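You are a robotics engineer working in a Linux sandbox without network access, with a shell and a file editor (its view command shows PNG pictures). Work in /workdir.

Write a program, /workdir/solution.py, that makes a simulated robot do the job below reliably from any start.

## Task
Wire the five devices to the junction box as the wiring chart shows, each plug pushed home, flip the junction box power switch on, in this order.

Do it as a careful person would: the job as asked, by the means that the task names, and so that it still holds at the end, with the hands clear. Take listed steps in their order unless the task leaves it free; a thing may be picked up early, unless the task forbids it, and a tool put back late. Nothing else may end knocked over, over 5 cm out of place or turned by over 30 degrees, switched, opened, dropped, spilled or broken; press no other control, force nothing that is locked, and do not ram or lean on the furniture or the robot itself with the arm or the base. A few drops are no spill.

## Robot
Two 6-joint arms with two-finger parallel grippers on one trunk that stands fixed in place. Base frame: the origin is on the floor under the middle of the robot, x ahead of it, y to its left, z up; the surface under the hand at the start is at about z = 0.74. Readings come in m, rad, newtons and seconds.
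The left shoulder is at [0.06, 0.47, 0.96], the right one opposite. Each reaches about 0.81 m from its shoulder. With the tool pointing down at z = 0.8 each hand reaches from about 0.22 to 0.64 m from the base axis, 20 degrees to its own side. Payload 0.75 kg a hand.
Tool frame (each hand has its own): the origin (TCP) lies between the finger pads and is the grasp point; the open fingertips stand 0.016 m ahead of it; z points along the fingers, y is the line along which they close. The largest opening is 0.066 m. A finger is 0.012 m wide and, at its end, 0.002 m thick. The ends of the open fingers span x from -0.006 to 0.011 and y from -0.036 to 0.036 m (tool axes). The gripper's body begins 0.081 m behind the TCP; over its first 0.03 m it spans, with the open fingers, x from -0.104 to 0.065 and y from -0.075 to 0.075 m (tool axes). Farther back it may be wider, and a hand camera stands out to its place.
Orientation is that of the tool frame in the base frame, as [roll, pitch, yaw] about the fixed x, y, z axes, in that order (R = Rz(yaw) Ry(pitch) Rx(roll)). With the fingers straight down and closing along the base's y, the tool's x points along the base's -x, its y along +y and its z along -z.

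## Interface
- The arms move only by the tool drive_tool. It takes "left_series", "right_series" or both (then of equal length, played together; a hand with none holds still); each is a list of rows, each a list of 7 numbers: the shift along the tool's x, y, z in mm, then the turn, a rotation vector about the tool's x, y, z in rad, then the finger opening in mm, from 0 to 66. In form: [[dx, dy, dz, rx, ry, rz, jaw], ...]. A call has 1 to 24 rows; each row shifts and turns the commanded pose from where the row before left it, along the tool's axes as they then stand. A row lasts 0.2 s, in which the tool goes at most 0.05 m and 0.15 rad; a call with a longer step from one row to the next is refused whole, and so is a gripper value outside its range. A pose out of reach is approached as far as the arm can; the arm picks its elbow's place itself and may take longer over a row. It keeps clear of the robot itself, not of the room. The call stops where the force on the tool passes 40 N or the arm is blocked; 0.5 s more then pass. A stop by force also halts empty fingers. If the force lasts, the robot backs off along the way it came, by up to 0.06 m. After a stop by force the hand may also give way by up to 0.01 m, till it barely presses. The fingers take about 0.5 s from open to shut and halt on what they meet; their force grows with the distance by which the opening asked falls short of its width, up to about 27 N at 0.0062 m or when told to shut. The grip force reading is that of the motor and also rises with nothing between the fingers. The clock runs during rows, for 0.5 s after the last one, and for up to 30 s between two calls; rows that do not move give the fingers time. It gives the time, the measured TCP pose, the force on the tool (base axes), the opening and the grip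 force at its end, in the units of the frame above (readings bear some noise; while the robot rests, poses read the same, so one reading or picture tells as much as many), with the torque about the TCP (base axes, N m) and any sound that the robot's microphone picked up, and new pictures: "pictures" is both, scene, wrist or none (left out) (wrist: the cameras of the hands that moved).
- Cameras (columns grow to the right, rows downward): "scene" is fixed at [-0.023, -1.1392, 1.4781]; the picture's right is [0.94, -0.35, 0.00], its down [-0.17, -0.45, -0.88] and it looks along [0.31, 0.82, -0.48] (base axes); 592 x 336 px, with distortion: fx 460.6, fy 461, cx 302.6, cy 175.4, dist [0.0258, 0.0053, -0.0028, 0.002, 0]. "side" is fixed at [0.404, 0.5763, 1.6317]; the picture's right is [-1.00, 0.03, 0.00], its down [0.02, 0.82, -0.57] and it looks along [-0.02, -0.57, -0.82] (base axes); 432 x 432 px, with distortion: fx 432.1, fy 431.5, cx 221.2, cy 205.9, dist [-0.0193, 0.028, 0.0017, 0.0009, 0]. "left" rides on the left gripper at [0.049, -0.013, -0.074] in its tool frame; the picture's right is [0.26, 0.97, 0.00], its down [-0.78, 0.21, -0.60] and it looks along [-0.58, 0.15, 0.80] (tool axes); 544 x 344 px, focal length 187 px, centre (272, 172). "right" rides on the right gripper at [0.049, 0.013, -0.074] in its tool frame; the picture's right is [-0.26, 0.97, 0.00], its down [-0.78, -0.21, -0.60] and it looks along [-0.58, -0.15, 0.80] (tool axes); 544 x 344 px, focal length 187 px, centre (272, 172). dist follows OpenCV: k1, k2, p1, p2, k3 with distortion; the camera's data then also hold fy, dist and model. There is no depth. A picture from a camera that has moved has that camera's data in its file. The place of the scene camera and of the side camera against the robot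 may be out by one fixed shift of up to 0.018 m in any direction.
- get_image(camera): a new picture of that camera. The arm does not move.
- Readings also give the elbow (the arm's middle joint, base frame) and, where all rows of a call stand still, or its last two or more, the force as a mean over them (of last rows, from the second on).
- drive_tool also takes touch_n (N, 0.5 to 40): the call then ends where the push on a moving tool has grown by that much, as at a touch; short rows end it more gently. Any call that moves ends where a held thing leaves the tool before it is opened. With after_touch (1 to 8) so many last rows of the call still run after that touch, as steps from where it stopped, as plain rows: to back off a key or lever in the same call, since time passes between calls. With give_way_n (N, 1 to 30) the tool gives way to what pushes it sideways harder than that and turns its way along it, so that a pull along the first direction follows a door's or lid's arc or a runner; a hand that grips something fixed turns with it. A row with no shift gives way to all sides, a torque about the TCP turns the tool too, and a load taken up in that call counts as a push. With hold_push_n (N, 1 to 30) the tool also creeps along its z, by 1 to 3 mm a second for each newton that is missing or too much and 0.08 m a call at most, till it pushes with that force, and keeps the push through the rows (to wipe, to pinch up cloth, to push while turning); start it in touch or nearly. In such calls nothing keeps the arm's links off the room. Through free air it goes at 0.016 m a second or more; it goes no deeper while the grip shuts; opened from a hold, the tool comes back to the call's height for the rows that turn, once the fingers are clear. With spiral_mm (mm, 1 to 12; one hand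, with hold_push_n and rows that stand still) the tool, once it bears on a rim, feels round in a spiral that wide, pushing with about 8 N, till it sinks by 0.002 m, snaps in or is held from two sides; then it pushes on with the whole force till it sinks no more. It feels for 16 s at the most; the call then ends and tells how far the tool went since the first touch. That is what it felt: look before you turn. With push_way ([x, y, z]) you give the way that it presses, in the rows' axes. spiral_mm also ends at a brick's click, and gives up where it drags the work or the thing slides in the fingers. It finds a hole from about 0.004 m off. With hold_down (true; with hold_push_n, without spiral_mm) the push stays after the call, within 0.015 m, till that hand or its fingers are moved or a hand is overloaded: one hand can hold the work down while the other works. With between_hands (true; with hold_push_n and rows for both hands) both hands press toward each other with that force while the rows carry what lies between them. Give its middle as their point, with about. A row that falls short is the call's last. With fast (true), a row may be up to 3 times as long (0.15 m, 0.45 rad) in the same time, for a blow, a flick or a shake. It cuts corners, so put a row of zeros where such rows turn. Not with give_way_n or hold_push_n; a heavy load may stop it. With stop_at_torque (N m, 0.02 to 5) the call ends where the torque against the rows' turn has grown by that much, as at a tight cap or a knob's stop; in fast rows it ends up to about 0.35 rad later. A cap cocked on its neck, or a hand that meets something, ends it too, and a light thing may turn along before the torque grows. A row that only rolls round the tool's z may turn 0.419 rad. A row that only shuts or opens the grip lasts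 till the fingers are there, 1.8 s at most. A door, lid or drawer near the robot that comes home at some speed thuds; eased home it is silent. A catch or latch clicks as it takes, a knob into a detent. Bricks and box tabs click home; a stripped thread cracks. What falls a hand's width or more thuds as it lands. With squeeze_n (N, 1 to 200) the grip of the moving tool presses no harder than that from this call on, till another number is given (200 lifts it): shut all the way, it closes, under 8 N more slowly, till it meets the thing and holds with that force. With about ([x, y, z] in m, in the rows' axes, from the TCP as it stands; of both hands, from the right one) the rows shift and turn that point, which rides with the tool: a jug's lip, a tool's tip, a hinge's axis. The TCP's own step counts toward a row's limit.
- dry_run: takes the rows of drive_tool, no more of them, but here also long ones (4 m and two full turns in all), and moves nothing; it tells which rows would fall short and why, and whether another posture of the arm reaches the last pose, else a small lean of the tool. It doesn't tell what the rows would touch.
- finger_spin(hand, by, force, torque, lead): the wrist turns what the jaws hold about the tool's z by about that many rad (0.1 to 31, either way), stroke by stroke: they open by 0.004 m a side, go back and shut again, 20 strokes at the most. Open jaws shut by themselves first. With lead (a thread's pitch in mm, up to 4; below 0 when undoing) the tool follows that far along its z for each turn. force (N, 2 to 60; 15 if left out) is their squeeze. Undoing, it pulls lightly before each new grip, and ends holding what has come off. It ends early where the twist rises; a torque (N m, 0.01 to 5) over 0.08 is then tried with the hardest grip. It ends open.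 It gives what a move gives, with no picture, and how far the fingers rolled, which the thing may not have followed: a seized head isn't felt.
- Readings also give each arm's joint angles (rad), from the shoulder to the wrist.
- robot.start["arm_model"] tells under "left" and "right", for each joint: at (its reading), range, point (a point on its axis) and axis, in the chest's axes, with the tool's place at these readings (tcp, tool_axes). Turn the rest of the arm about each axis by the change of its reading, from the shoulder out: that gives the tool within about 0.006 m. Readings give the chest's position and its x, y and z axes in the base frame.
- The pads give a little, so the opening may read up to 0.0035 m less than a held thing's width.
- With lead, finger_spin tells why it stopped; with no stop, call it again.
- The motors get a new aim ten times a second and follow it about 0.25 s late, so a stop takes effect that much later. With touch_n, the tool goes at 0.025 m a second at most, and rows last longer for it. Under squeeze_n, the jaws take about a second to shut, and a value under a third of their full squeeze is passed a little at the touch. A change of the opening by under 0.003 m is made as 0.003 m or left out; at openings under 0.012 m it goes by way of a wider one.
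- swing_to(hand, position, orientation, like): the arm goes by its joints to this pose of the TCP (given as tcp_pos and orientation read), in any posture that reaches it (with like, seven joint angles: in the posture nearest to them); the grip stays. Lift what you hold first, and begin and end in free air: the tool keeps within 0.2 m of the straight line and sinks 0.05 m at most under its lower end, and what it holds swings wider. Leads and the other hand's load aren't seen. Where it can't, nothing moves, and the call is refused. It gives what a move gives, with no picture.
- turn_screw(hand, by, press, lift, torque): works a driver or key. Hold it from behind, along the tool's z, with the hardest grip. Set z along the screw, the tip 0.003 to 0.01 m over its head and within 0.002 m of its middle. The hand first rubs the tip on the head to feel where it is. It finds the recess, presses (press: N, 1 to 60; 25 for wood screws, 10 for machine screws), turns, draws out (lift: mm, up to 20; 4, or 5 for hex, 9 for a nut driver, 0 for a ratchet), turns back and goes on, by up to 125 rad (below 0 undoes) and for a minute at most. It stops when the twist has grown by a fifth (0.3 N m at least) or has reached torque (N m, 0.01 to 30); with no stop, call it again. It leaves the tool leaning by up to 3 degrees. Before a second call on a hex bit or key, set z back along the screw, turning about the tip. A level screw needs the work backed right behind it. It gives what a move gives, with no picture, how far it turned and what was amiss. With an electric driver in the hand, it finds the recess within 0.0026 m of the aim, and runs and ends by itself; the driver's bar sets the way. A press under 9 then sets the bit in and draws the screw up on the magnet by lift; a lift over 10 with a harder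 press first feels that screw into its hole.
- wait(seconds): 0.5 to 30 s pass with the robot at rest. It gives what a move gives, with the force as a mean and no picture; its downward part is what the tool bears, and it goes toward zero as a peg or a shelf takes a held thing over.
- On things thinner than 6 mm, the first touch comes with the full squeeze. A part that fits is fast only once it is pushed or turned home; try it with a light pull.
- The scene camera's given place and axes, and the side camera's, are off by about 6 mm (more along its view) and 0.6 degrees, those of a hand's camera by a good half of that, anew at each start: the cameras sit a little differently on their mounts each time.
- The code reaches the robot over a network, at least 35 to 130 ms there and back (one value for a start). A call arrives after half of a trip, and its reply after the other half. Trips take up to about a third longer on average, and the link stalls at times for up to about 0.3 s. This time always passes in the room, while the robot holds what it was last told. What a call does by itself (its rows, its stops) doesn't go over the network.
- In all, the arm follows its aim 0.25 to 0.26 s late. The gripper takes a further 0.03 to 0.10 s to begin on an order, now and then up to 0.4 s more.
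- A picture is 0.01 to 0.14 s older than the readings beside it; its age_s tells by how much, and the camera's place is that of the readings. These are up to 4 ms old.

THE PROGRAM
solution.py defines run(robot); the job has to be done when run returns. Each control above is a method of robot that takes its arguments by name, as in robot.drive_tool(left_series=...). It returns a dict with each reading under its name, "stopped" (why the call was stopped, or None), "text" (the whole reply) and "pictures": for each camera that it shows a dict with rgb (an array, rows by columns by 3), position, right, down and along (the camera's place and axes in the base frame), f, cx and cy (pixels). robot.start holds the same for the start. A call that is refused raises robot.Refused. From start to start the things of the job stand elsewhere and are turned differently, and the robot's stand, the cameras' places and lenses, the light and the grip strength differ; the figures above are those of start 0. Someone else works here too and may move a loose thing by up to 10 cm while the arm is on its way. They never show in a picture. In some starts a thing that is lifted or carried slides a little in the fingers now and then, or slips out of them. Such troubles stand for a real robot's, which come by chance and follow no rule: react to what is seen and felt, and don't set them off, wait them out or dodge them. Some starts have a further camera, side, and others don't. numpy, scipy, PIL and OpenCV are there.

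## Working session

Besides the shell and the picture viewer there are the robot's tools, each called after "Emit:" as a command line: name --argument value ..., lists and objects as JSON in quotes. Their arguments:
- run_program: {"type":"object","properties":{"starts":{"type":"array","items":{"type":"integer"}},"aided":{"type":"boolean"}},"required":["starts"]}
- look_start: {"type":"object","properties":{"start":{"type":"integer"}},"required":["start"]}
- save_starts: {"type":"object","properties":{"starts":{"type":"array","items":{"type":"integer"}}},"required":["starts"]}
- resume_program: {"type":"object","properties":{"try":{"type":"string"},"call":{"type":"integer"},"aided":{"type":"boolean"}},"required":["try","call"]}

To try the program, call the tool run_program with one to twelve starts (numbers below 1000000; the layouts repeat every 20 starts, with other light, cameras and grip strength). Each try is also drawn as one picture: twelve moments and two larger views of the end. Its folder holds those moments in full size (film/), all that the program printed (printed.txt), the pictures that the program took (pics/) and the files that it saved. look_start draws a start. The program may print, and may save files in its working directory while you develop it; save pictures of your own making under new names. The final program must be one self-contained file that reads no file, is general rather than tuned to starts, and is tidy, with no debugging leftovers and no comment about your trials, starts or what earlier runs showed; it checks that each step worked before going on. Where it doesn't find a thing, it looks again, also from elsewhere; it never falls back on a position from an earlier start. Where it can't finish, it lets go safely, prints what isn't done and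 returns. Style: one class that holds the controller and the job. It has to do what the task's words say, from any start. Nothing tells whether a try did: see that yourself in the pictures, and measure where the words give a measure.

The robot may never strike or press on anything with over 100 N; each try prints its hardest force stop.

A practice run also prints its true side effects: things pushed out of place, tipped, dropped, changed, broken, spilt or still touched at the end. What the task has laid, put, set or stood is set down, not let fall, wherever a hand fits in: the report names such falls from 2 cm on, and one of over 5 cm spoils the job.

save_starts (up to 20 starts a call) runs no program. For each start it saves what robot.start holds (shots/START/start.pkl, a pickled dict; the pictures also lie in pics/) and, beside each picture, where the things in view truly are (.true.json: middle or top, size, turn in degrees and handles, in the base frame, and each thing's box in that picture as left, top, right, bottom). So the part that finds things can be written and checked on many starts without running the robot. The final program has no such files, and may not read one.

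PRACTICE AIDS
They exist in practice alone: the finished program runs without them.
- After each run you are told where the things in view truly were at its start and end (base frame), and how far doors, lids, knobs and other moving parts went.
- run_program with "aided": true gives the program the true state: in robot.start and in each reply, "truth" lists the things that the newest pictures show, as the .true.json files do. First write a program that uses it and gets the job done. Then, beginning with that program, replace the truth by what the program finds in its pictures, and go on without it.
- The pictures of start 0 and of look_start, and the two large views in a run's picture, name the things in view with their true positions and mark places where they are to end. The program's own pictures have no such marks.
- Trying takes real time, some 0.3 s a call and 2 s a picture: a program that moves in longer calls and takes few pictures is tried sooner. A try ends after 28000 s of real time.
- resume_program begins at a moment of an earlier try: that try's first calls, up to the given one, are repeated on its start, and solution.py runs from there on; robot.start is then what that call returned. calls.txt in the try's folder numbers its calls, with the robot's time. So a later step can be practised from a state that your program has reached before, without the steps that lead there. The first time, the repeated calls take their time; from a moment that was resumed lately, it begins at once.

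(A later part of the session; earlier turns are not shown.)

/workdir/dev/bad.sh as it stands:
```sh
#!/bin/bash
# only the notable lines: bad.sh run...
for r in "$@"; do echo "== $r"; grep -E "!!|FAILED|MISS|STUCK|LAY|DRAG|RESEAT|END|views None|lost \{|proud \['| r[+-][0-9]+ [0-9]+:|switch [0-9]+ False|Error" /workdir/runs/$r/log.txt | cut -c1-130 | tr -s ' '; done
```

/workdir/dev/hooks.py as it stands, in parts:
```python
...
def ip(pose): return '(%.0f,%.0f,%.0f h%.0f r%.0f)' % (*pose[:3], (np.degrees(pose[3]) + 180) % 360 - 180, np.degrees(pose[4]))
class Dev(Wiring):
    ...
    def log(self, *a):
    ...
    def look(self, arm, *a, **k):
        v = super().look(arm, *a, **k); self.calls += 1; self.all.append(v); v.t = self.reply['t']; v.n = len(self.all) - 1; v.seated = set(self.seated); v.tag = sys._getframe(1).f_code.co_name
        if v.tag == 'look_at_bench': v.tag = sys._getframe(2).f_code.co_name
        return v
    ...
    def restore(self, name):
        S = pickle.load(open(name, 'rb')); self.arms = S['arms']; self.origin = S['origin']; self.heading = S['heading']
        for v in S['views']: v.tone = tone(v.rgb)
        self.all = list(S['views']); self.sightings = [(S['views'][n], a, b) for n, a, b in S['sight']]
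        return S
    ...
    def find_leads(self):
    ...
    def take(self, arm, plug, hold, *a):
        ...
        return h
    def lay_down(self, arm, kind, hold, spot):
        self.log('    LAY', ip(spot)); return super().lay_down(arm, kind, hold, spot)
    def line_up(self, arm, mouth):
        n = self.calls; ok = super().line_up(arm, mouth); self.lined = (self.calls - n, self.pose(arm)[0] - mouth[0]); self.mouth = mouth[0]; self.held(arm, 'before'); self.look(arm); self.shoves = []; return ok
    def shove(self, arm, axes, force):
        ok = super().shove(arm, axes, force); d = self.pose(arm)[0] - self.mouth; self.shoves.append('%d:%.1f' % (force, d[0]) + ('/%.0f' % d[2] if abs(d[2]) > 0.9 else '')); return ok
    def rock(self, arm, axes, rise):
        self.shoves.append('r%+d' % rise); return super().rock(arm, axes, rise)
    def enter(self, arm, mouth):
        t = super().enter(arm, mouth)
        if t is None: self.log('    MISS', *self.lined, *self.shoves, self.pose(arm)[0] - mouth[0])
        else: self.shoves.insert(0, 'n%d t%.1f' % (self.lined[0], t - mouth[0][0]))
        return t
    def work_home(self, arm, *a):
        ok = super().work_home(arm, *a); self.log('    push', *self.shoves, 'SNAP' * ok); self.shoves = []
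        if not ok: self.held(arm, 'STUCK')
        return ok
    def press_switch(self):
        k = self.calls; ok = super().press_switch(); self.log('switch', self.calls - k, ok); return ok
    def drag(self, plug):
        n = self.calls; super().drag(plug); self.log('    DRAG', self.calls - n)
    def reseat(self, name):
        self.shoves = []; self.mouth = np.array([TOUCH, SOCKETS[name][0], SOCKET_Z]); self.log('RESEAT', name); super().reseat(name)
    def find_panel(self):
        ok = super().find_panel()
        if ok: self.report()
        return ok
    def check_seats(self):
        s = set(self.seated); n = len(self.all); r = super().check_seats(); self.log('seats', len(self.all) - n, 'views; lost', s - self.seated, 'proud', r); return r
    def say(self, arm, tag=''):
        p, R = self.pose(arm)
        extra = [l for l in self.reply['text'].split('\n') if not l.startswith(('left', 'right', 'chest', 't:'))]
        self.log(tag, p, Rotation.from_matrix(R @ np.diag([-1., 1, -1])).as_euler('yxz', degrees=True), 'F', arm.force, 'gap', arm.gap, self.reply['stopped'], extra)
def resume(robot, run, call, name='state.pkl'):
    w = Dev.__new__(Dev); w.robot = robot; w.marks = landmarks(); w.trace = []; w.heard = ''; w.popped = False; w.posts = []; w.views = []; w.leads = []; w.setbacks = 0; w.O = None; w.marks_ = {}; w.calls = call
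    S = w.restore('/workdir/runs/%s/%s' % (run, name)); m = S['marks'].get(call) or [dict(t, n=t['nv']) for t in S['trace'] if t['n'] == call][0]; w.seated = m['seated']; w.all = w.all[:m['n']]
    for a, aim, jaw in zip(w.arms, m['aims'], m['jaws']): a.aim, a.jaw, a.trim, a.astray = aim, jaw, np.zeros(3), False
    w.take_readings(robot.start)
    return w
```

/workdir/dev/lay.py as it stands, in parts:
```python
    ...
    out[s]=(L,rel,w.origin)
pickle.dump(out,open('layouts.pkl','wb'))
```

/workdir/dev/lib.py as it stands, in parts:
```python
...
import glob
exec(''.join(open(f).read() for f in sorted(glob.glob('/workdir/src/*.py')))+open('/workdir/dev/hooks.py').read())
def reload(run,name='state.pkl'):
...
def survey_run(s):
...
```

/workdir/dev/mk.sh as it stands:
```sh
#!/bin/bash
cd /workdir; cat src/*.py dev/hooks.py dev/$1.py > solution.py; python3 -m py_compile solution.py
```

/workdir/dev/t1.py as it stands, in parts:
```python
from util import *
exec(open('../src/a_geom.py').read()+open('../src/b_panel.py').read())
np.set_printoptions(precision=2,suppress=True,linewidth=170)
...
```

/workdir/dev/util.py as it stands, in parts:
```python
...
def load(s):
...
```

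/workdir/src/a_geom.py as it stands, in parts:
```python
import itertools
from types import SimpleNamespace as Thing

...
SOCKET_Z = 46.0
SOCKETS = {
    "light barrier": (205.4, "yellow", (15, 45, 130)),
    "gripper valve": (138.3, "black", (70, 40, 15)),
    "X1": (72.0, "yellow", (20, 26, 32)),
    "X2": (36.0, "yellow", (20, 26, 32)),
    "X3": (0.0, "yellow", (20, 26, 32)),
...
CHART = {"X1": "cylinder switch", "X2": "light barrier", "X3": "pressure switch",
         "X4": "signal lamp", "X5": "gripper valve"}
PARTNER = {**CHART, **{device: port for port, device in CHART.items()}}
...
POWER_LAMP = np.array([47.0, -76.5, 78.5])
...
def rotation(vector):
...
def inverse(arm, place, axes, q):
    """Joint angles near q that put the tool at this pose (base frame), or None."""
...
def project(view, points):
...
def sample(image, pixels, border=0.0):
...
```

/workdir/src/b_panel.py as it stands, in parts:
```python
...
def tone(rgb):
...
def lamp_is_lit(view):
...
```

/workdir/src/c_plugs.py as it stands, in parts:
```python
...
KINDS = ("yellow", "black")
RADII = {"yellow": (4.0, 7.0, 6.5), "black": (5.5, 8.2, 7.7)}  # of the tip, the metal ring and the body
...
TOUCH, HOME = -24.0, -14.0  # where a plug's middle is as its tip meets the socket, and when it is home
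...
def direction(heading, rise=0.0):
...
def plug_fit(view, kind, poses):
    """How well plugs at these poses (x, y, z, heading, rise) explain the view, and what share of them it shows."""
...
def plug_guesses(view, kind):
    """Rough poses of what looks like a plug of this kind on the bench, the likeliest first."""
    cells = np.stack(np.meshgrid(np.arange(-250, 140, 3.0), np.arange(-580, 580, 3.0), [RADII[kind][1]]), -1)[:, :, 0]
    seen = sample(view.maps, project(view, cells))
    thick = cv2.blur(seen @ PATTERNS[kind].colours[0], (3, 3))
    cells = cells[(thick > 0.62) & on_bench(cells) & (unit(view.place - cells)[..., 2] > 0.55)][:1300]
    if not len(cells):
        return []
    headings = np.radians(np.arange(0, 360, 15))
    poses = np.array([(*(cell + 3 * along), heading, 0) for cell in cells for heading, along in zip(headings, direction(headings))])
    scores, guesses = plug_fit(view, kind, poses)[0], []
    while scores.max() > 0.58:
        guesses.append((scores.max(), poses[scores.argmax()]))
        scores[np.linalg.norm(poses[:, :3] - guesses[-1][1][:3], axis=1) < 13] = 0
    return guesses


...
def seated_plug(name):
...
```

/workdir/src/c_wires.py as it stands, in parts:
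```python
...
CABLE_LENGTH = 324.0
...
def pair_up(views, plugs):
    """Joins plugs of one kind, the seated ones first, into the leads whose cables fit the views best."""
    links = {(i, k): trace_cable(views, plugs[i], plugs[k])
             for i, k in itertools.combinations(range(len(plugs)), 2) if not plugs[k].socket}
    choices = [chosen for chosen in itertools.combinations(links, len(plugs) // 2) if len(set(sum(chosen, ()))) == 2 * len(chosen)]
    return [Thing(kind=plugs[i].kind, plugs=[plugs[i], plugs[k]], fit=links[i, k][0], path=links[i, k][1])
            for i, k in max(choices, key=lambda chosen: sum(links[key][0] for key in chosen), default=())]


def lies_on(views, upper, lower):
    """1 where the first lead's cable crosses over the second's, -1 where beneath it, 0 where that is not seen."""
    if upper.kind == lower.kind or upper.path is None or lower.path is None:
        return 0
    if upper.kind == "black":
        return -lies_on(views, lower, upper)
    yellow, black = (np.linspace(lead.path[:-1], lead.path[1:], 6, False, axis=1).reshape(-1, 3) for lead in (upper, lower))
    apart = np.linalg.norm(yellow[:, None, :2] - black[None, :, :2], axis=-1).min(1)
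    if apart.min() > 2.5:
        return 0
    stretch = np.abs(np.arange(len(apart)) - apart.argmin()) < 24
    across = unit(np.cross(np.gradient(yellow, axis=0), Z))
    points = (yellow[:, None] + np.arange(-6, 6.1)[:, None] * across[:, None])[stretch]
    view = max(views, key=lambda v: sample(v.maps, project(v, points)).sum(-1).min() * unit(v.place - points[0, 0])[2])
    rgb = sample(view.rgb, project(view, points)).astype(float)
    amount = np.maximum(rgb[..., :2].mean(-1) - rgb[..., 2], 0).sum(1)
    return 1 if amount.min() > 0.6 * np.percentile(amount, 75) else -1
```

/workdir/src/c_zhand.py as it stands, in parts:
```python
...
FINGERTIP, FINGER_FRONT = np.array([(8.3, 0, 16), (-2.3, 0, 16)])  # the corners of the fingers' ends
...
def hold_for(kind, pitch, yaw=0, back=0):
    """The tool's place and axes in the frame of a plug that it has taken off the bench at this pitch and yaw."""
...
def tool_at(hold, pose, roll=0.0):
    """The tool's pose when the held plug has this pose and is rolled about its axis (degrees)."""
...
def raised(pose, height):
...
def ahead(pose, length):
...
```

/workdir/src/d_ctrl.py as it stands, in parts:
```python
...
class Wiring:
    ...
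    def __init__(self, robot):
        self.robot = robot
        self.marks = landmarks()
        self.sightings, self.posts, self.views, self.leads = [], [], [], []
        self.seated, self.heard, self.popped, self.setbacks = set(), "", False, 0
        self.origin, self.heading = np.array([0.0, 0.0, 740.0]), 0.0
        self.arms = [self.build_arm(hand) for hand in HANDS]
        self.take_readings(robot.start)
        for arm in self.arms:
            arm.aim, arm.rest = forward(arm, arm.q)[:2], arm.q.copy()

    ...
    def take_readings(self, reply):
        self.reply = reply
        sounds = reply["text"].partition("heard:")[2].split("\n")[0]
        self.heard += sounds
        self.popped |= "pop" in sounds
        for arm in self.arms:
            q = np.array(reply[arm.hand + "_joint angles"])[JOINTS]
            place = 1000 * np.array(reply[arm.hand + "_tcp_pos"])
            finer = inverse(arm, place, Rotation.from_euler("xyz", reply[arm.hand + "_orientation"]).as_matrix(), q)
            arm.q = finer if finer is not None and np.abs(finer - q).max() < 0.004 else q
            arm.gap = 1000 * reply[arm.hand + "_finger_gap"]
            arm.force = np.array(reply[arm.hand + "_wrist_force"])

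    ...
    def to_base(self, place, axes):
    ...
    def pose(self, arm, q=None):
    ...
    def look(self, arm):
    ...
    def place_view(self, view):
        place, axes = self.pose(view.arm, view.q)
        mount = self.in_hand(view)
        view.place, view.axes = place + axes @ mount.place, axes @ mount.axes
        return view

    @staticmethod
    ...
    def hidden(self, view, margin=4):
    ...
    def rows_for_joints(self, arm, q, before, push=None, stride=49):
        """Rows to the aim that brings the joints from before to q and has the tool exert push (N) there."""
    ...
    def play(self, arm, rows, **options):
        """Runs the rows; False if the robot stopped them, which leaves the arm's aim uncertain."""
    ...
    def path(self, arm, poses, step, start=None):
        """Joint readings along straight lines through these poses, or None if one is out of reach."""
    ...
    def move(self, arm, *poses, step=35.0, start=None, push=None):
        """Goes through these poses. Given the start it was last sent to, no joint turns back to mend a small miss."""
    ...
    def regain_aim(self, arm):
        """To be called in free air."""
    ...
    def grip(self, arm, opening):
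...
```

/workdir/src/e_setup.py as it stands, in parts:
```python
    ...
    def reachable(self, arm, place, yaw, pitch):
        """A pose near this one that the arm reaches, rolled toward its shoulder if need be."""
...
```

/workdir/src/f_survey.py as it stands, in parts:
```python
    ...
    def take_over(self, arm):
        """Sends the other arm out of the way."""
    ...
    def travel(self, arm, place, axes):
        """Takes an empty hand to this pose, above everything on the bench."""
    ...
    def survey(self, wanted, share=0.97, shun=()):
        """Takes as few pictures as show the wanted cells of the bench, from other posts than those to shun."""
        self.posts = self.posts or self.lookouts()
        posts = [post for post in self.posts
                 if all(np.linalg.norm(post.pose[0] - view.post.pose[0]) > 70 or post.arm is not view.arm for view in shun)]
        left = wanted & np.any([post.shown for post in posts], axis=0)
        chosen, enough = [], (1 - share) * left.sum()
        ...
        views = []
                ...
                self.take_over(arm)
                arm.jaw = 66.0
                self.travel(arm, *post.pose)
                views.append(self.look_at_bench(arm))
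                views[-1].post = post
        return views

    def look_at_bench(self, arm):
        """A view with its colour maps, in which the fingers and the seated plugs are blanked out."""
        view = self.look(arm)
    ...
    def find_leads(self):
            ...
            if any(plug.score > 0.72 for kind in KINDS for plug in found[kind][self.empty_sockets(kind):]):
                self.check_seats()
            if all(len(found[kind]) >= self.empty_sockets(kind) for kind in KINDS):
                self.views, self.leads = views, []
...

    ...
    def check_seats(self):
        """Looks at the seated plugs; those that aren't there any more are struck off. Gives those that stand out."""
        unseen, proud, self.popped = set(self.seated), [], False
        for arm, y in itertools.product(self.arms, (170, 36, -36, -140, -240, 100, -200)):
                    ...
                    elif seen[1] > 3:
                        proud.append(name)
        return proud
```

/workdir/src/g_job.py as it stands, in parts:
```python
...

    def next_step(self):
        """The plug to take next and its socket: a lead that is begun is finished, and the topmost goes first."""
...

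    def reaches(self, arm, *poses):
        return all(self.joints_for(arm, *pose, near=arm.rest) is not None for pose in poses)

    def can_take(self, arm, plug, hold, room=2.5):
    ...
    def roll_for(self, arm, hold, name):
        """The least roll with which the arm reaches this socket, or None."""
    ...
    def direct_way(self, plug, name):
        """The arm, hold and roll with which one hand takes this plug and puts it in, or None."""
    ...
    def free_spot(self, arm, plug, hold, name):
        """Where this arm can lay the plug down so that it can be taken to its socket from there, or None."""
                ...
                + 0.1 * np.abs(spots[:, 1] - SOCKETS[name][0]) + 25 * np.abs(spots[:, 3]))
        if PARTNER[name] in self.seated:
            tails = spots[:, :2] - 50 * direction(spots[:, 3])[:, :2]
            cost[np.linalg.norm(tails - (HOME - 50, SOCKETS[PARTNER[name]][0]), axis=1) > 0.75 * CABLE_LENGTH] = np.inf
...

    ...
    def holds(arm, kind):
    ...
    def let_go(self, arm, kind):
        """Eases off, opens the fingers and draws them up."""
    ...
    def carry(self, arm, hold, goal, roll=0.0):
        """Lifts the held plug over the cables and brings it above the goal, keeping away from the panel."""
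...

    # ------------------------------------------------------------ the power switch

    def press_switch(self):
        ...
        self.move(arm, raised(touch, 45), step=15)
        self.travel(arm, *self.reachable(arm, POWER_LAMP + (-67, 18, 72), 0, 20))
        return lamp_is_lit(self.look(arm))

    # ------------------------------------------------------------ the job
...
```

View /workdir/v/q.png

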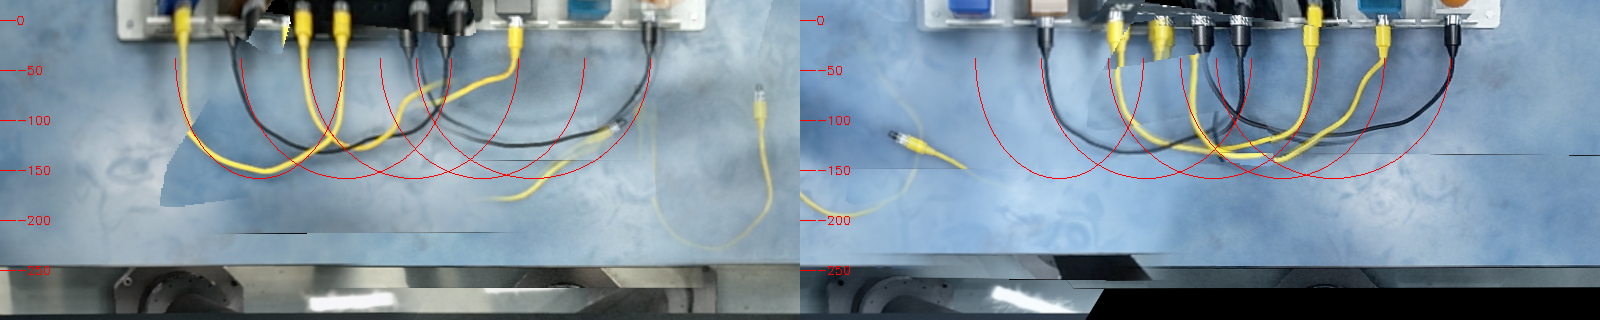

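```bash
cd /workdir; cat > src/c_xplan.py <<'E'


# ---------------------------------------------------------------- the order of work

LANE_X = -160.0
LANES = np.arange(-480, 481, 40)
TANGLE_COST = 600


def plug_ends(poses):
    poses = np.asarray(poses)
    return poses[..., None, :3] + np.array([[-24], [0], [24]]) * direction(poses[..., None, 3])


def under_arch(poses, port):
    """Whether plugs at these poses lie under or close by the arch of the lead that is plugged in at this port."""
    a, b = SOCKETS[port][0], SOCKETS[CHART[port]][0]
    depth, ends = 0.39 * np.sqrt(CABLE_LENGTH ** 2 - (a - b) ** 2) + 18, plug_ends(poses)
    return np.hypot(np.minimum(ends[..., 0] - HOME + 24, 0) / depth, (ends[..., 1] - (a + b) / 2) / (abs(a - b) / 2 + 22)).min(-1) < 1


def placing(poses, cable):
    """A way for a lead to lie: its plugs' poses, the arches they would be under, and the stretch of lanes it takes up."""
    outline = np.vstack([*plug_ends(poses), cable])
    taken = outline[outline[:, 0] < LANE_X + 45, 1]
    return Thing(poses=poses, middle=(poses[0][1] + poses[1][1]) / 2, low=taken.min(initial=np.inf), high=taken.max(initial=-np.inf),
                 arches={port for port in CHART if under_arch(poses, port).any()})


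def lane_placing(kind, y):
    return placing([np.array([LANE_X, y + side, RADII[kind][1], 0, 0]) for side in (-50, 50)],
                   [(LANE_X - 100, y + side, 0) for side in (-72, 72)])


def arch_middle(port):
    return (SOCKETS[port][0] + SOCKETS[CHART[port]][0]) / 2


def wiring_order(leads, lying, above, ports):
    """The cost of plugging in the leads as they lie, the least hindered first, and the lead and port to begin with."""
    left = {}
    for kind in KINDS:
        left.update(zip(sorted((i for i, lead in enumerate(leads) if lead.kind == kind), key=lambda i: lying[i].middle),
                        sorted((port for port in ports if SOCKETS[port][1] == kind), key=arch_middle)))
    steps = []
    while left:
        costs = {i: 0.1 * abs(lying[i].middle - arch_middle(port)) + sum(
            TANGLE_COST * ((port in lying[k].arches) + ((k, i) in above))
            + 60 * ((lying[k].middle - lying[i].middle) * (lying[k].middle - arch_middle(port)) < 0) for k in left if k != i)
            for i, port in left.items()}
        i = min(costs, key=costs.get)
        steps.append((costs[i], i, left.pop(i)))
    return sum(step[0] for step in steps), steps[0][1:]


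def plan_work(leads, above, ports, lanes):
    """The first step of the cheapest way to wire the leads so that none gets under another's arch.

    Leads may first be moved into free lanes; lanes lists each lead's choices with their cost, and above the pairs of
    which the first lies on the second. Gives a lead's number and either its port or its placing in a lane.
    """
    now = [placing([plug.pose for plug in lead.plugs], np.empty((0, 3)) if lead.path is None else lead.path) for lead in leads]
    count = itertools.count()
    queue, seen, best = [(0.0, next(count), (None,) * len(leads), None)], set(), (np.inf, None)
    while queue and queue[0][0] < best[0] and len(seen) < 20000:
        cost, _, chosen, first = heapq.heappop(queue)
        if chosen in seen:
            continue
        seen.add(chosen)
        lying = [now[i] if lane is None else lanes[i][lane][1] for i, lane in enumerate(chosen)]
        still = {(k, i) for k, i in above if chosen[k] is None}
        rest, start = wiring_order(leads, lying, still, ports)
        best = min(best, (cost + rest, first or start), key=lambda b: b[0])
        for i in (i for i, lane in enumerate(chosen) if lane is None and all(i != lower for _, lower in still)):
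            others = lying[:i] + lying[i + 1:]
            for lane, (price, there) in enumerate(lanes[i]):
                if all(other.low > there.high or other.high < there.low for other in others):
                    passed = sum((other.middle - there.middle) * (other.middle - now[i].middle) < 0 for other in others)
                    heapq.heappush(queue, (cost + price + 100 * passed, next(count),
                                           chosen[:i] + (lane,) + chosen[i + 1:], first or (i, there)))
    return best[1]
E
python3 - <<'E'
def sub(f,a,b,n=1):
    s=open(f).read(); assert s.count(a)>=1,(f,a); s=s.replace(a,b) if n==0 else s.replace(a,b,n); open(f,'w').write(s)
def cut(f,a,b,new):
    s=open(f).read(); i=s.index(a); j=s.index(b,i); open(f,'w').write(s[:i]+new+s[j:])
sub('src/a_geom.py','import itertools\n','import heapq\nimport itertools\n')
sub('src/c_plugs.py','''    scores, guesses = plug_fit(view, kind, poses)[0], []
''','''    scores = np.concatenate([plug_fit(view, kind, poses[k:k + 1000])[0] for k in range(0, len(poses), 1000)])
    guesses = []
''')
sub('src/c_wires.py','''    return [Thing(kind=plugs[i].kind, plugs=[plugs[i], plugs[k]],''','''    return [Thing(kind=plugs[i].kind, plugs=[plugs[i], plugs[k]],''')
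sub('src/c_wires.py','''    """Joins plugs of one kind, the seated ones first, into the leads whose cables fit the views best."""
''','''    """Joins plugs of one kind into the leads whose cables fit the views best; a lead's seated or right plug is its first."""
    plugs = sorted(plugs, key=lambda plug: (not plug.socket, plug.pose[1]))
''')
cut('src/c_wires.py','def lies_on','    stretch =','''def lies_on(views, upper, lower):
    """Whether the first lead's cable crosses over the second's. Of two alike, the nearer one is taken to be on top."""
    if upper is lower or upper.path is None or lower.path is None:
        return False
    yellow, black = (np.linspace(lead.path[:-1], lead.path[1:], 6, False, axis=1).reshape(-1, 3)
                     for lead in sorted((upper, lower), key=lambda lead: KINDS.index(lead.kind)))
    apart = np.linalg.norm(yellow[:, None, :2] - black[None, :, :2], axis=-1).min(1)
    if apart.min() > 2.5:
        return False
    if upper.kind == lower.kind:
        return upper.path[:, 0].mean() < lower.path[:, 0].mean()
''')
sub('src/c_wires.py','    return 1 if amount.min() > 0.6 * np.percentile(amount, 75) else -1','    return (amount.min() > 0.6 * np.percentile(amount, 75)) == (upper.kind == "yellow")')
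g='src/g_job.py'
cut(g,'    def next_step(self):','    def reaches(','''    def advance(self):
        """Takes the next step: finishes a lead that is begun, else moves one out of the way or begins one."""
        for lead in self.leads:
            if lead.plugs[0].socket:
                return self.connect(lead.plugs[1], PARTNER[lead.plugs[0].socket])
        above = {(i, k) for (i, upper), (k, lower) in itertools.permutations(enumerate(self.leads), 2)
                 if lies_on(self.views, upper, lower)}
        number, goal = plan_work(self.leads, above, set(CHART) - self.seated, [self.lanes_for(lead) for lead in self.leads])
        right, left = self.leads[number].plugs
        if isinstance(goal, str):
            right_socket, left_socket = sorted((goal, CHART[goal]), key=lambda name: SOCKETS[name][0])
            ways = [(SOCKETS[left_socket][0] - right.pose[1], left, left_socket),
                    (left.pose[1] - SOCKETS[right_socket][0], right, right_socket)]
            return self.connect(*min(ways, key=lambda way: abs(way[0] - 130) + 1000 * (way[0] < 40))[1:])
        moves = [(plug, spot) for plug, spot in zip((right, left), goal.poses) if np.linalg.norm(plug.pose[:2] - spot[:2]) > 25]
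        self.clearings += 1
        return self.shift(*moves[-1 if goal.middle > (right.pose[1] + left.pose[1]) / 2 else 0])

    def lanes_for(self, lead):
        """The lanes that this lead can be moved into, each with its cost."""
        def hands(pose):
            return {arm.hand for arm in self.arms if self.reaches(arm, raised(tool_at(hold_for(lead.kind, 20), pose), 40))}

        takers, lanes = [hands(plug.pose) for plug in lead.plugs], []
        for there in (lane_placing(lead.kind, y) for y in LANES if self.clearings < 12 and self.setbacks < 3):
            ways = [(np.linalg.norm(plug.pose[:2] - spot[:2]), taker & hands(spot))
                    for plug, spot, taker in zip(lead.plugs, there.poses, takers)]
            ways = [way for way in ways if way[0] > 25]
            if ways and all(way[1] for way in ways) and not there.arches & self.seated:
                lanes.append((sum(50 + 0.2 * way[0] for way in ways), there))
        return lanes

''')
sub(g,'''        if PARTNER[name] in self.seated:
''','''        cost += 200 * np.any([under_arch(spots, port) for port in CHART if {port, CHART[port]} <= self.seated], axis=0)
        if PARTNER[name] in self.seated:
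''')
cut(g,'    def line_up(self','    def drag(self','''    def line_up(self, arm, mouth):
        """Brings the tool to 4 mm short of this pose; the stroke is repeated, trimmed by its miss, till it ends in line."""
        back, near = ahead(mouth, -15), ahead(mouth, -4)
        for _ in range(4):
            if not self.move(arm, back, step=8):
                return False
            self.regain_aim(arm)
            if not self.move(arm, near, step=4, start=back):
                return False
            miss = near[0] - self.pose(arm)[0]
            if np.linalg.norm(miss[1:]) < 0.9:
                break
            arm.trim = np.clip(arm.trim + 0.85 * miss, -10, 10)
        return np.linalg.norm(miss[1:]) < 4

    def shove(self, arm, line, force):
        """A short push toward the panel (N) that draws the tool onto the line of this pose; True once the plug is home."""
        here = self.pose(arm)[0]
        stray = np.clip(line[0] - here, -4, 4) * (0, 1, 1)
        joints = self.path(arm, [(here + stray + 2.5 * X, line[1])], 50.0, (here, line[1]))
        if joints:
            out, back = (self.rows_for_joints(arm, joints[-1], joints[0], push, 147) for push in (force * X + 2 * stray, None))
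            self.play(arm, out + [[0.0] * 6 + [arm.jaw]] + back, fast=True)
        return "snap" in self.heard

    def enter(self, arm, mouth):
        """Feels the lined-up tip into the socket; gives the x at which it first touched, or None if it met the rim."""
        lag = mouth[0][0] - 4 - self.pose(arm)[0][0]
        for before, depth in zip((-4, 0, 2, 4, 6, 8), (0, 2, 4, 6, 8, 10)):
            self.move(arm, ahead(mouth, depth), step=2.5, start=ahead(mouth, before))
            touch = self.pose(arm)[0][0]
            if mouth[0][0] + depth - touch > lag + 1.2:
                break
        snapped = any(self.shove(arm, (self.pose(arm)[0] if force < 13 else mouth[0], mouth[1]), force) for force in (4, 8, 13))
        here = self.pose(arm)[0]
        return touch if snapped or (here[0] > touch + 1.3 and np.linalg.norm((here - mouth[0])[1:]) < 5) else None

    def rock(self, arm, line, rise):
        """Tilts the hand, which is on this line, about the tip of the entered plug (degrees); gives its new line."""
        place, turn, tip = self.pose(arm)[0], rotation(-np.radians(rise) * Y), np.array([3, 0, SOCKET_Z])
        tilted = tip + turn @ (np.r_[place[0], line[0][1:]] - tip), turn @ line[1]
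        self.move(arm, tilted, step=10, start=(place, line[1]), push=3 * X)
        return tilted

    def work_home(self, arm, line, forces, limit, way):
        """Shoves the entered plug ever harder, then tilted this way and the other, since it only goes in when it is level."""
        tilt = 0
        for force, rise in [(force, 0) for force in forces] + [(forces[-1], way * rise) for rise in (4, -4, 8, -8)]:
            if "snap" in self.heard or self.pose(arm)[0][0] > limit:
                break
            if rise != tilt:
                line, tilt = self.rock(arm, line, rise - tilt), rise
            self.shove(arm, line, force)
        if tilt and "snap" not in self.heard:
            self.rock(arm, line, -tilt)
        return "snap" in self.heard

    def push_from_behind(self, arm, name, axes):
        """Takes the plug that sticks in this socket by its boot, where it can't slip, and shoves it home."""
        y, kind, _ = SOCKETS[name]
        behind = np.array([TOUCH - 13, y, SOCKET_Z - 3]) - axes @ FINGER_FRONT, axes
        for droop in (0, 6):
            self.grip(arm, 2 * RADII[kind][2] + 4)
            self.move(arm, ahead(raised(behind, -droop), -3), step=5)
            self.move(arm, raised(behind, -droop), step=3, start=ahead(raised(behind, -droop), -3))
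            self.grip(arm, 0)
            if 4 < arm.gap < 11:
                limit = self.pose(arm)[0][0] + 12
                return any(self.work_home(arm, behind, forces, limit, -1) for forces in ((22, 27, 32), (38,)))
        return False

    def push_in(self, arm, plug, hold, name, roll):
        """Finds the socket with the held plug's tip and pushes the plug home; a plug that won't enter is laid down again."""
        place, axes = tool_at(hold, (TOUCH, SOCKETS[name][0], SOCKET_Z, 0, 0), roll)
        self.heard = ""
        for aside, up in ((0, 0), (0, 2.5), (0, -2.5), (2.5, 0), (-2.5, 0), (0, 5), (0, -5)):
            mouth = place + (0, aside, up), axes
            if not (self.holds(arm, plug.kind) and self.line_up(arm, mouth)):
                break
            touch = self.enter(arm, mouth)
            if touch is not None:
                home = self.work_home(arm, mouth, (18, 22, 26), touch + 9, np.sign(up - 0.1)) or self.push_from_behind(arm, name, axes)
                self.seated.add(name)
                self.doubt |= not home
                self.let_go(arm, plug.kind)
                return home
        self.seated.discard(name)
        self.move(arm, ahead(self.pose(arm), -18), step=6)
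        self.lay_down(arm, plug, hold, self.free_spot(arm, plug, hold, name))
        return False

    def connect(self, plug, name):
        """One try at bringing this plug into this socket, or to where that can be done."""
        way = self.direct_way(plug, name)
        if way is None:
            return self.shift(plug, name=name)
        arm, hold, roll = way
        hold = self.take(arm, plug, hold)
        if hold is None:
            return False
        if self.carry(arm, hold, (TOUCH - 15, SOCKETS[name][0], SOCKET_Z, 0, 0), roll):
            return self.push_in(arm, plug, hold, name, roll)
        self.lay_down(arm, plug, hold, self.free_spot(arm, plug, hold, name))
        return False

    def shift(self, plug, spot=None, name=None):
        """Lays the plug on this spot, or else where a hand that reaches this socket can take it."""
        arms = sorted(self.arms, key=lambda arm: -arm.side * (plug.pose[1] + self.origin[1]))
        for yaw, pitch, arm in itertools.product((0, 180), (20, 30, 10, 0, 42, -12), arms):
            hold = hold_for(plug.kind, pitch, yaw)
            if self.can_take(arm, plug, hold):
                goal = self.free_spot(arm, plug, hold, name) if name else spot
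                if goal is not None and self.can_take(arm, Thing(kind=plug.kind, pose=goal), hold):
                    hold = self.take(arm, plug, hold)
                    return hold is not None and self.lay_down(arm, plug, hold, goal)
        self.drag(plug)
        return False

''')
cut(g,'    def lay_down(self','    def line_up(self','''    def lay_down(self, arm, plug, hold, spot):
        """Lays the held plug on this spot, or with none back where it lay; False if it was lost on the way."""
        spot = plug.pose if spot is None else spot
        if arm.gap > 3 and self.carry(arm, hold, spot):
            self.move(arm, raised(tool_at(hold, spot), 12), step=12)
            self.move(arm, tool_at(hold, spot), step=5)
        held = arm.gap > 3
        self.let_go(arm, plug.kind)
        return held

''')
cut(g,'    def reseat(self','    # ------------------------------------------------------------ the power switch','''    def reseat(self, name, gap):
        """Takes a plug that stands out of its socket by this gap and puts it in anew."""
        plug = seated_plug(name)
        plug.pose[0] -= gap
        hold = hold_for(plug.kind, 20)
        ways = [(self.roll_for(arm, hold, name), arm) for arm in self.arms]
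        for roll, arm in sorted((way for way in ways if way[0] is not None), key=lambda way: abs(way[0]))[:1]:
            grasp = tool_at(hold, plug.pose, roll)
            self.take_over(arm)
            arm.jaw = 2 * RADII[plug.kind][2] + 6
            self.travel(arm, *raised(grasp, 40))
            self.move(arm, raised(grasp, 15), grasp, step=6)
            self.grip(arm, 0)
            self.push_in(arm, Thing(kind=plug.kind, pose=lane_placing(plug.kind, plug.pose[1]).poses[0]), hold, name, roll)

    def wire(self):
        """Plugs the leads in; True when all plugs are seen to be home."""
        for _ in range(50):
            proud = self.check_seats() if self.doubt or len(self.seated) == len(SOCKETS) else {}
            if proud:
                self.setbacks += 1
                self.reseat(*proud.popitem())
                self.doubt = True
            elif len(self.seated) == len(SOCKETS):
                return True
            else:
                self.setbacks = 0 if self.find_leads() and self.advance() else self.setbacks + 1
            if self.setbacks > 6:
                break
        self.seated -= set(self.check_seats())
        return False

''')
sub(g,'''        self.travel(arm, *self.reachable(arm, POWER_LAMP + (-67, 18, 72), 0, 20))
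        return lamp_is_lit(self.look(arm))
''','''        arm.jaw = 66.0
        for aside in (0, 30, 60, -30):
            self.travel(arm, *self.reachable(arm, POWER_LAMP + (-50, aside * arm.side, 65), 0, 15))
            view = self.look(arm)
            if sample(self.hidden(view, 16), project(view, POWER_LAMP[None]), 1.0)[0] < 0.5:
                break
        return lamp_is_lit(view)
''')
sub('src/d_ctrl.py','self.seated, self.heard, self.popped, self.setbacks = set(), "", False, 0','self.seated, self.doubt, self.heard = set(), False, ""\n        self.setbacks = self.clearings = 0')
sub('src/d_ctrl.py','self.popped |=','self.doubt |=')
f='src/f_survey.py'
sub(f,'unseen, proud, self.popped = set(self.seated), [], False','unseen, proud, self.doubt = set(self.seated), {}, False')
sub(f,'proud.append(name)','proud[name] = seen[1]')
sub(f,'Gives those that stand out.','Gives the gaps of those that stand out.')
sub(f,'''                self.check_seats()
''','''                self.doubt = bool(self.check_seats())
''')
h='dev/hooks.py'
sub(h,"self.calls += 1; self.all.append(v); v.t","self.calls += 1; self.all.append(v); v.t")
sub(h,"        return v\n","        self.all[-1] = Thing(**{k: x for k, x in vars(v).items() if k not in ('tone', 'picture')})\n        return v\n")
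sub(h,"w.popped = False;","w.doubt = False; w.clearings = 0;")
sub(h,"for v in S['views']: v.tone = tone(v.rgb)\n","for n, _, _ in S['sight']: S['views'][n].tone = tone(S['views'][n].rgb)\n")
cut(h,"    def lay_down(","    def line_up(","""    def lay_down(self, arm, plug, hold, spot):
        self.log('    LAY', spot is None or ip(spot)); return super().lay_down(arm, plug, hold, spot)
    def shift(self, plug, spot=None, name=None):
        self.log('STAGE' if name else 'CLEAR', ip(plug.pose)); ok = super().shift(plug, spot, name)
        if not ok: self.log('   FAILED shift')
        return ok
""")
sub(h,"self.shoves = []; return ok","self.shoves = []\n        if not ok: self.log('    MISS line_up', *self.lined)\n        return ok")
sub(h,"    def reseat(self, name):\n        self.shoves = []; self.mouth = np.array([TOUCH, SOCKETS[name][0], SOCKET_Z]); self.log('RESEAT', name); super().reseat(name)","    def reseat(self, name, gap):\n        self.log('RESEAT', name, gap); super().reseat(name, gap)")
E
sed -i 's/|LAY|/|STAGE|/; s/proud \\\[.|/proud \\{.[A-Za-z]|/' dev/bad.sh; cat dev/bad.sh; dev/mk.sh e15
cd dev; cat > pl.py <<'E'
from lib import *
import time
out=pickle.load(open('layouts.pkl','rb'))
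for s,(L,rel,O) in out.items():
    w,V,P=survey_run(s); t0=time.time(); above=set(rel); txt=[]
    for l in L: l.plugs.sort(key=lambda p:p.pose[1])
    for i,a in enumerate(L):
        for k,b in enumerate(L):
            if a.kind==b.kind and lies_on(V,a,b): above.add((i,k))
    ids=list(range(5)); w.seated=set()
    while ids and len(txt)<12:
        LL=[L[i] for i in ids]; n,goal=plan_work(LL,{(ids.index(a),ids.index(b)) for a,b in above},set(CHART)-w.seated,[w.lanes_for(l) for l in LL]); i=ids[n]
        bad='!'*any(b==i for a,b in above); above={r for r in above if i not in r}
        if isinstance(goal,str):
            ids.remove(i); w.seated|={goal,CHART[goal]}; bad+='#'*any(under_arch([p.pose for p in L[k].plugs],goal).any() for k in ids); txt.append('%d:%s%s'%(i,goal,bad))
        else:
            txt.append('%d(%.0f>%.0f)%s'%(i,np.mean([p.pose[1] for p in L[i].plugs]),goal.middle,bad))
            for p,q in zip(L[i].plugs,goal.poses): p.pose=q
            L[i].path=np.array([(-260,goal.middle-66,0),(-260,goal.middle+66,0)])
    print(s,*txt,'%.0fs'%(time.time()-t0))
E
python3 pl.py
```

```text
#!/bin/bash
# only the notable lines: bad.sh run...
for r in "$@"; do echo "== $r"; grep -E "!!|FAILED|MISS|STUCK|STAGE|DRAG|RESEAT|END|views None|lost \{|proud \{.[A-Za-z]| r[+-][0-9]+ [0-9]+:|switch [0-9]+ False|Error" /workdir/runs/$r/log.txt | cut -c1-130 | tr -s ' '; doneTraceback (most recent call last):
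  File "/workdir/dev/pl.py", line 12, in <module>
    LL=[L[i] for i in ids]; n,goal=plan_work(LL,{(ids.index(a),ids.index(b)) for a,b in above},set(CHART)-w.seated,[w.lanes_for(l) for l in LL]); i=ids[n]
                                                                                                                    ~~~~~~~~~~~^^^
  File "<string>", line 1153, in lanes_for
  File "<string>", line 1151, in hands
  File "<string>", line 1163, in reaches
  File "<string>", line 1163, in <genexpr>
AttributeError: 'types.SimpleNamespace' object has no attribute 'rest'
```

```bash
cd /workdir/dev; sed -i 's/w,V,P=survey_run(s); t0=time.time();/w,V,P=survey_run(s); [setattr(a,"rest",a.at.copy()) for a in w.arms]; t0=time.time();/' pl.py; python3 pl.py
```

```text
20 1(82>160) 3(-50>-160) 2:X1 3:X4 1:X5 0:X2 4:X3 2s
21 4(-254>-320) 2(9>0) 3:X4 2:X1 1:X5 4:X3 0:X2 2s
22 4(-320>-360) 3(-167>-200) 2:X1 3:X4 1:X5 0:X2 4:X3 2s
23 4(-345>-360) 3(-172>-200) 1:X5# 2:X1 3:X4 0:X2 4:X3 2s
24 1(84>160) 4(-230>-320) 3(-72>-160) 2:X1 3:X4 1:X5 4:X3 0:X2 2s
25 1(78>480) 2(0>120) 3:X4 2:X1 0:X2 4:X3 1:X5 2s
26 4(-256>-320) 3(-54>-160) 2:X1 3:X4 1:X5 4:X3 0:X2 2s
27 4(-322>-320) 3(-52>-160) 2:X1 3:X4 1:X5 4:X3 0:X2 2s
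28 0(350>480) 1(156>240) 2(-25>80) 3:X4 2:X1 4:X3 1:X5 0:X2 2s
29 3:X4# 2:X1# 1:X5 4:X3 0:X2 1s
30 4(-345>-440) 3(-162>-280) 2(21>-120) 1:X5 2:X1 0:X2 3:X4 4:X3 2s
31 4(-245>-360) 3(-56>-200) 2:X1 3:X4 1:X5 0:X2 4:X3 2s
32 2:X1# 3:X4 4:X3 1:X5# 0:X2 1s
33 4(-297>-360) 3(-165>-200) 2:X1 3:X4 1:X5 0:X2 4:X3 2s
34 4(-252>-320) 3(-84>-160) 2:X1 3:X4 1:X5 0:X2 4:X3 2s
35 3(-85>-160) 2(-6>240) 3:X4 1:X5 4:X3 2:X1 0:X2 2s
36 3(-180>-240) 2:X1 1:X5 0:X2 4:X3 3:X4 2s
37 2:X4# 3:X1 1:X5 4:X3 0:X2 1s
38 0(235>280) 3(-153>-200) 4(-344>-360) 1:X5# 2:X1 3:X4 0:X2 4:X3 3s
39 4(-326>-320) 1(56>160) 3(-70>-160) 2:X1 3:X4 1:X5 0:X2 4:X3 3s
```

```bash
cd /workdir/dev; cat > pl2.py <<'E'
from lib import *
out=pickle.load(open('layouts.pkl','rb'))
for s in (23,29,32,37):
    L,rel,O=out[s]; w,V,P=survey_run(s); [setattr(a,"rest",a.at.copy()) for a in w.arms]; w.seated=set()
    print(s,rel)
    for l in L:
        l.plugs.sort(key=lambda p:p.pose[1]); n=placing([p.pose for p in l.plugs],l.path); ln=[int(t.middle) for c,t in w.lanes_for(l)]
        print('  ',l.kind[0],'%.0f..%.0f'%(n.low,n.high),sorted(n.arches),len(ln),ln[:1],ln[-1:])
print([(y,''.join(sorted(a[1] for a in lane_placing('black',y).arches))) for y in LANES[4:-4].tolist()])
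E
python3 pl2.py
```

```text
23 [(1, 2)]
   y 224..373 [] 11 [-80] [320]
   b 18..147 ['X1', 'X2', 'X5'] 12 [-160] [280]
   y -25..116 ['X1', 'X2', 'X3', 'X4', 'X5'] 12 [-160] [280]
   b -224..-94 ['X1', 'X3', 'X4'] 10 [-400] [-40]
   y -384..-243 [] 10 [-400] [-40]
29 [(2, 1), (3, 4)]
   y 281..416 [] 11 [-40] [360]
   b 2..140 ['X1', 'X2', 'X3', 'X5'] 13 [-120] [360]
   y -75..50 ['X1', 'X2', 'X3', 'X4', 'X5'] 12 [-320] [120]
   b -219..-95 ['X1', 'X3', 'X4'] 10 [-320] [40]
   y -291..-164 ['X3', 'X4'] 10 [-320] [40]
32 [(1, 0), (2, 3)]
   y 131..256 ['X2', 'X5'] 10 [-40] [320]
   b 94..217 ['X2', 'X5'] 10 [-40] [320]
   y -58..67 ['X1', 'X2', 'X3', 'X4', 'X5'] 13 [-160] [320]
   b -149..3 ['X1', 'X3', 'X4', 'X5'] 14 [-480] [40]
   y -414..-267 [] 12 [-480] [-40]
37 [(2, 3)]
   y 276..428 [] 0 [] []
   b 123..258 ['X2', 'X5'] 10 [-80] [280]
   b -132..-7 ['X1', 'X3', 'X4', 'X5'] 17 [-360] [280]
   y -203..-75 ['X1', 'X3', 'X4', 'X5'] 12 [-360] [80]
   y -411..-243 [] 9 [-360] [-40]
[(-320, ''), (-280, ''), (-240, '4'), (-200, '34'), (-160, '34'), (-120, '134'), (-80, '1345'), (-40, '135'), (0, '135'), (40, '125'), (80, '125'), (120, '25'), (160, '2'), (200, '2'), (240, ''), (280, ''), (320, '')]
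```

```bash
cd /workdir/dev; cat > pl3.py <<'E'
from lib import *
w,V,P=survey_run(37); [setattr(a,"rest",a.at.copy()) for a in w.arms]; w.seated=set(); arm=w.arms[0]
print(w.origin, arm.limits.round(2).tolist(), arm.offsets.round(3).tolist())
for x in (-190,-160,-130,-100,-70):
    row=[]
    for y in range(200,561,40):
        ok=[p for p in (0,10,15,20,27,34) if w.can_take(arm,Thing(kind='black',pose=np.array([x,y,8,0,0.])),hold_for('black',p))]
        row.append('%d:%s'%(y,max(ok) if ok else '-'))
    print(x,*row)
pl,ax=w.to_base(*tool_at(hold_for('black',20),np.array([-160,440,8,0,0.]))); print(inverse(arm,pl,ax,arm.rest))
E
python3 pl3.py
```

```text
[463.6  51.9 739.6] [[-3.05, 3.05], [-1.82, 1.22], [0.03, 3.11], [-3.05, 3.05], [-1.83, 2.2], [-3.05, 3.05]] [-0.009, -0.004, 0.007, 0.011, 0.036, 0.002]
-190 200:34 240:34 280:27 320:20 360:20 400:0 440:0 480:0 520:20 560:27
-160 200:34 240:34 280:27 320:27 360:0 400:0 440:0 480:0 520:27 560:27
-130 200:34 240:34 280:34 320:27 360:27 400:0 440:0 480:10 520:27 560:34
-100 200:34 240:34 280:34 320:34 360:27 400:10 440:10 480:10 520:27 560:34
-70 200:34 240:34 280:34 320:34 360:27 400:10 440:10 480:10 520:27 560:34
[-0.1  0.2  2.8 -0.2 -0.2  0.1]
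```

```bash
cd /workdir; python3 - <<'E'
def cut(f,a,b,new):
    s=open(f).read(); i=s.index(a); j=s.index(b,i); open(f,'w').write(s[:i]+new+s[j:])
cut('src/g_job.py','        def hands(pose):','    def reaches(','''        def grasps(pose):
            return {(arm.hand, pitch) for arm in self.arms for pitch in (0, 20)
                    if self.reaches(arm, *(raised(tool_at(hold_for(lead.kind, pitch), pose), z) for z in (0, 100)))}

        takes, lanes = [grasps(plug.pose) for plug in lead.plugs], []
        for there in (lane_placing(lead.kind, y) for y in LANES if self.clearings < 12 and self.setbacks < 3):
            moves = [(np.linalg.norm(plug.pose[:2] - spot[:2]), take, grasps(spot))
                     for plug, spot, take in zip(lead.plugs, there.poses, takes)]
            moves = [move for move in moves if move[0] > 25]
            if moves and all(take & lay for _, take, lay in moves) and not there.arches & self.seated:
                lanes.append((sum(50 + 0.2 * way + 60 * all(pitch == 0 for _, pitch in lay) for way, _, lay in moves), there))
        return lanes

''')
E
cd dev; python3 pl.py
```

```text
20 1(82>160) 3(-50>-160) 2:X1 3:X4 1:X5 0:X2 4:X3 7s
21 4(-254>-320) 2(9>0) 3:X4 2:X1 1:X5 4:X3 0:X2 7s
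22 4(-320>-360) 3(-167>-200) 2:X1 3:X4 1:X5 0:X2 4:X3 7s
23 0(311>440) 1(73>200) 2(19>0) 3:X4 2:X1 1:X5 4:X3 0:X2 8s
24 1(84>160) 4(-230>-320) 3(-72>-160) 2:X1 3:X4 1:X5 4:X3 0:X2 8s
25 1(78>480) 2(0>120) 3:X4 2:X1 0:X2 4:X3 1:X5 8s
26 4(-256>-320) 3(-54>-160) 2:X1 3:X4 1:X5 4:X3 0:X2 7s
27 4(-322>-320) 3(-52>-160) 2:X1 3:X4 1:X5 4:X3 0:X2 7s
28 2:X1# 3:X4 4:X3 1:X5 0:X2 4s
29 3(-159>-400) 2(-11>-80) 1(47>120) 2:X1 1:X5 4:X3 0:X2 3:X4 8s
30 4(-345>-440) 3(-162>-280) 2(21>-120) 1:X5 2:X1 0:X2 3:X4 4:X3 7s
31 4(-245>-360) 3(-56>-200) 2:X1 3:X4 1:X5 0:X2 4:X3 6s
32 1(160>480) 0(196>240) 2(3>80) 3:X4 2:X1 0:X2 4:X3 1:X5 8s
33 4(-297>-360) 3(-165>-200) 2:X1 3:X4 1:X5 0:X2 4:X3 7s
34 4(-252>-320) 3(-84>-160) 2:X1 3:X4 1:X5 0:X2 4:X3 7s
35 3(-85>-160) 2(-6>240) 3:X4 1:X5 4:X3 2:X1 0:X2 7s
36 3(-180>-240) 2:X1 1:X5 0:X2 4:X3 3:X4 5s
37 4(-306>-440) 2(-73>-280) 3:X1 2:X4 1:X5 0:X2 4:X3 7s
38 0(235>320) 1(63>160) 2(22>0) 4(-344>-320) 3:X4 2:X1 1:X5 0:X2 4:X3 9s
39 4(-326>-320) 1(56>160) 3(-70>-160) 2:X1 3:X4 1:X5 0:X2 4:X3 8s
```

```bash
cd /workdir; sed -i 's/TANGLE_COST = 600/TANGLE_COST = 900/; s/cost + price + 100 \* passed/cost + price + 200 * passed/' src/c_xplan.py; cd dev; python3 pl.py | grep -E "^(25|28|29|32|35) "; ./mk.sh e15
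```

```text
25 0(374>440) 1(78>280) 2(0>120) 3:X4 2:X1 1:X5 4:X3 0:X2 9s
28 0(350>440) 1(156>240) 2(-25>80) 3:X4 2:X1 4:X3 1:X5 0:X2 8s
29 3(-159>-400) 2(-11>-80) 1(47>120) 2:X1 1:X5 4:X3 0:X2 3:X4 8s
32 1(160>480) 0(196>240) 2(3>80) 3:X4 2:X1 0:X2 4:X3 1:X5 8s
35 4(-342>-440) 3(-85>-280) 2(-6>-120) 1:X5 2:X1 3:X4 0:X2 4:X3 8s
```

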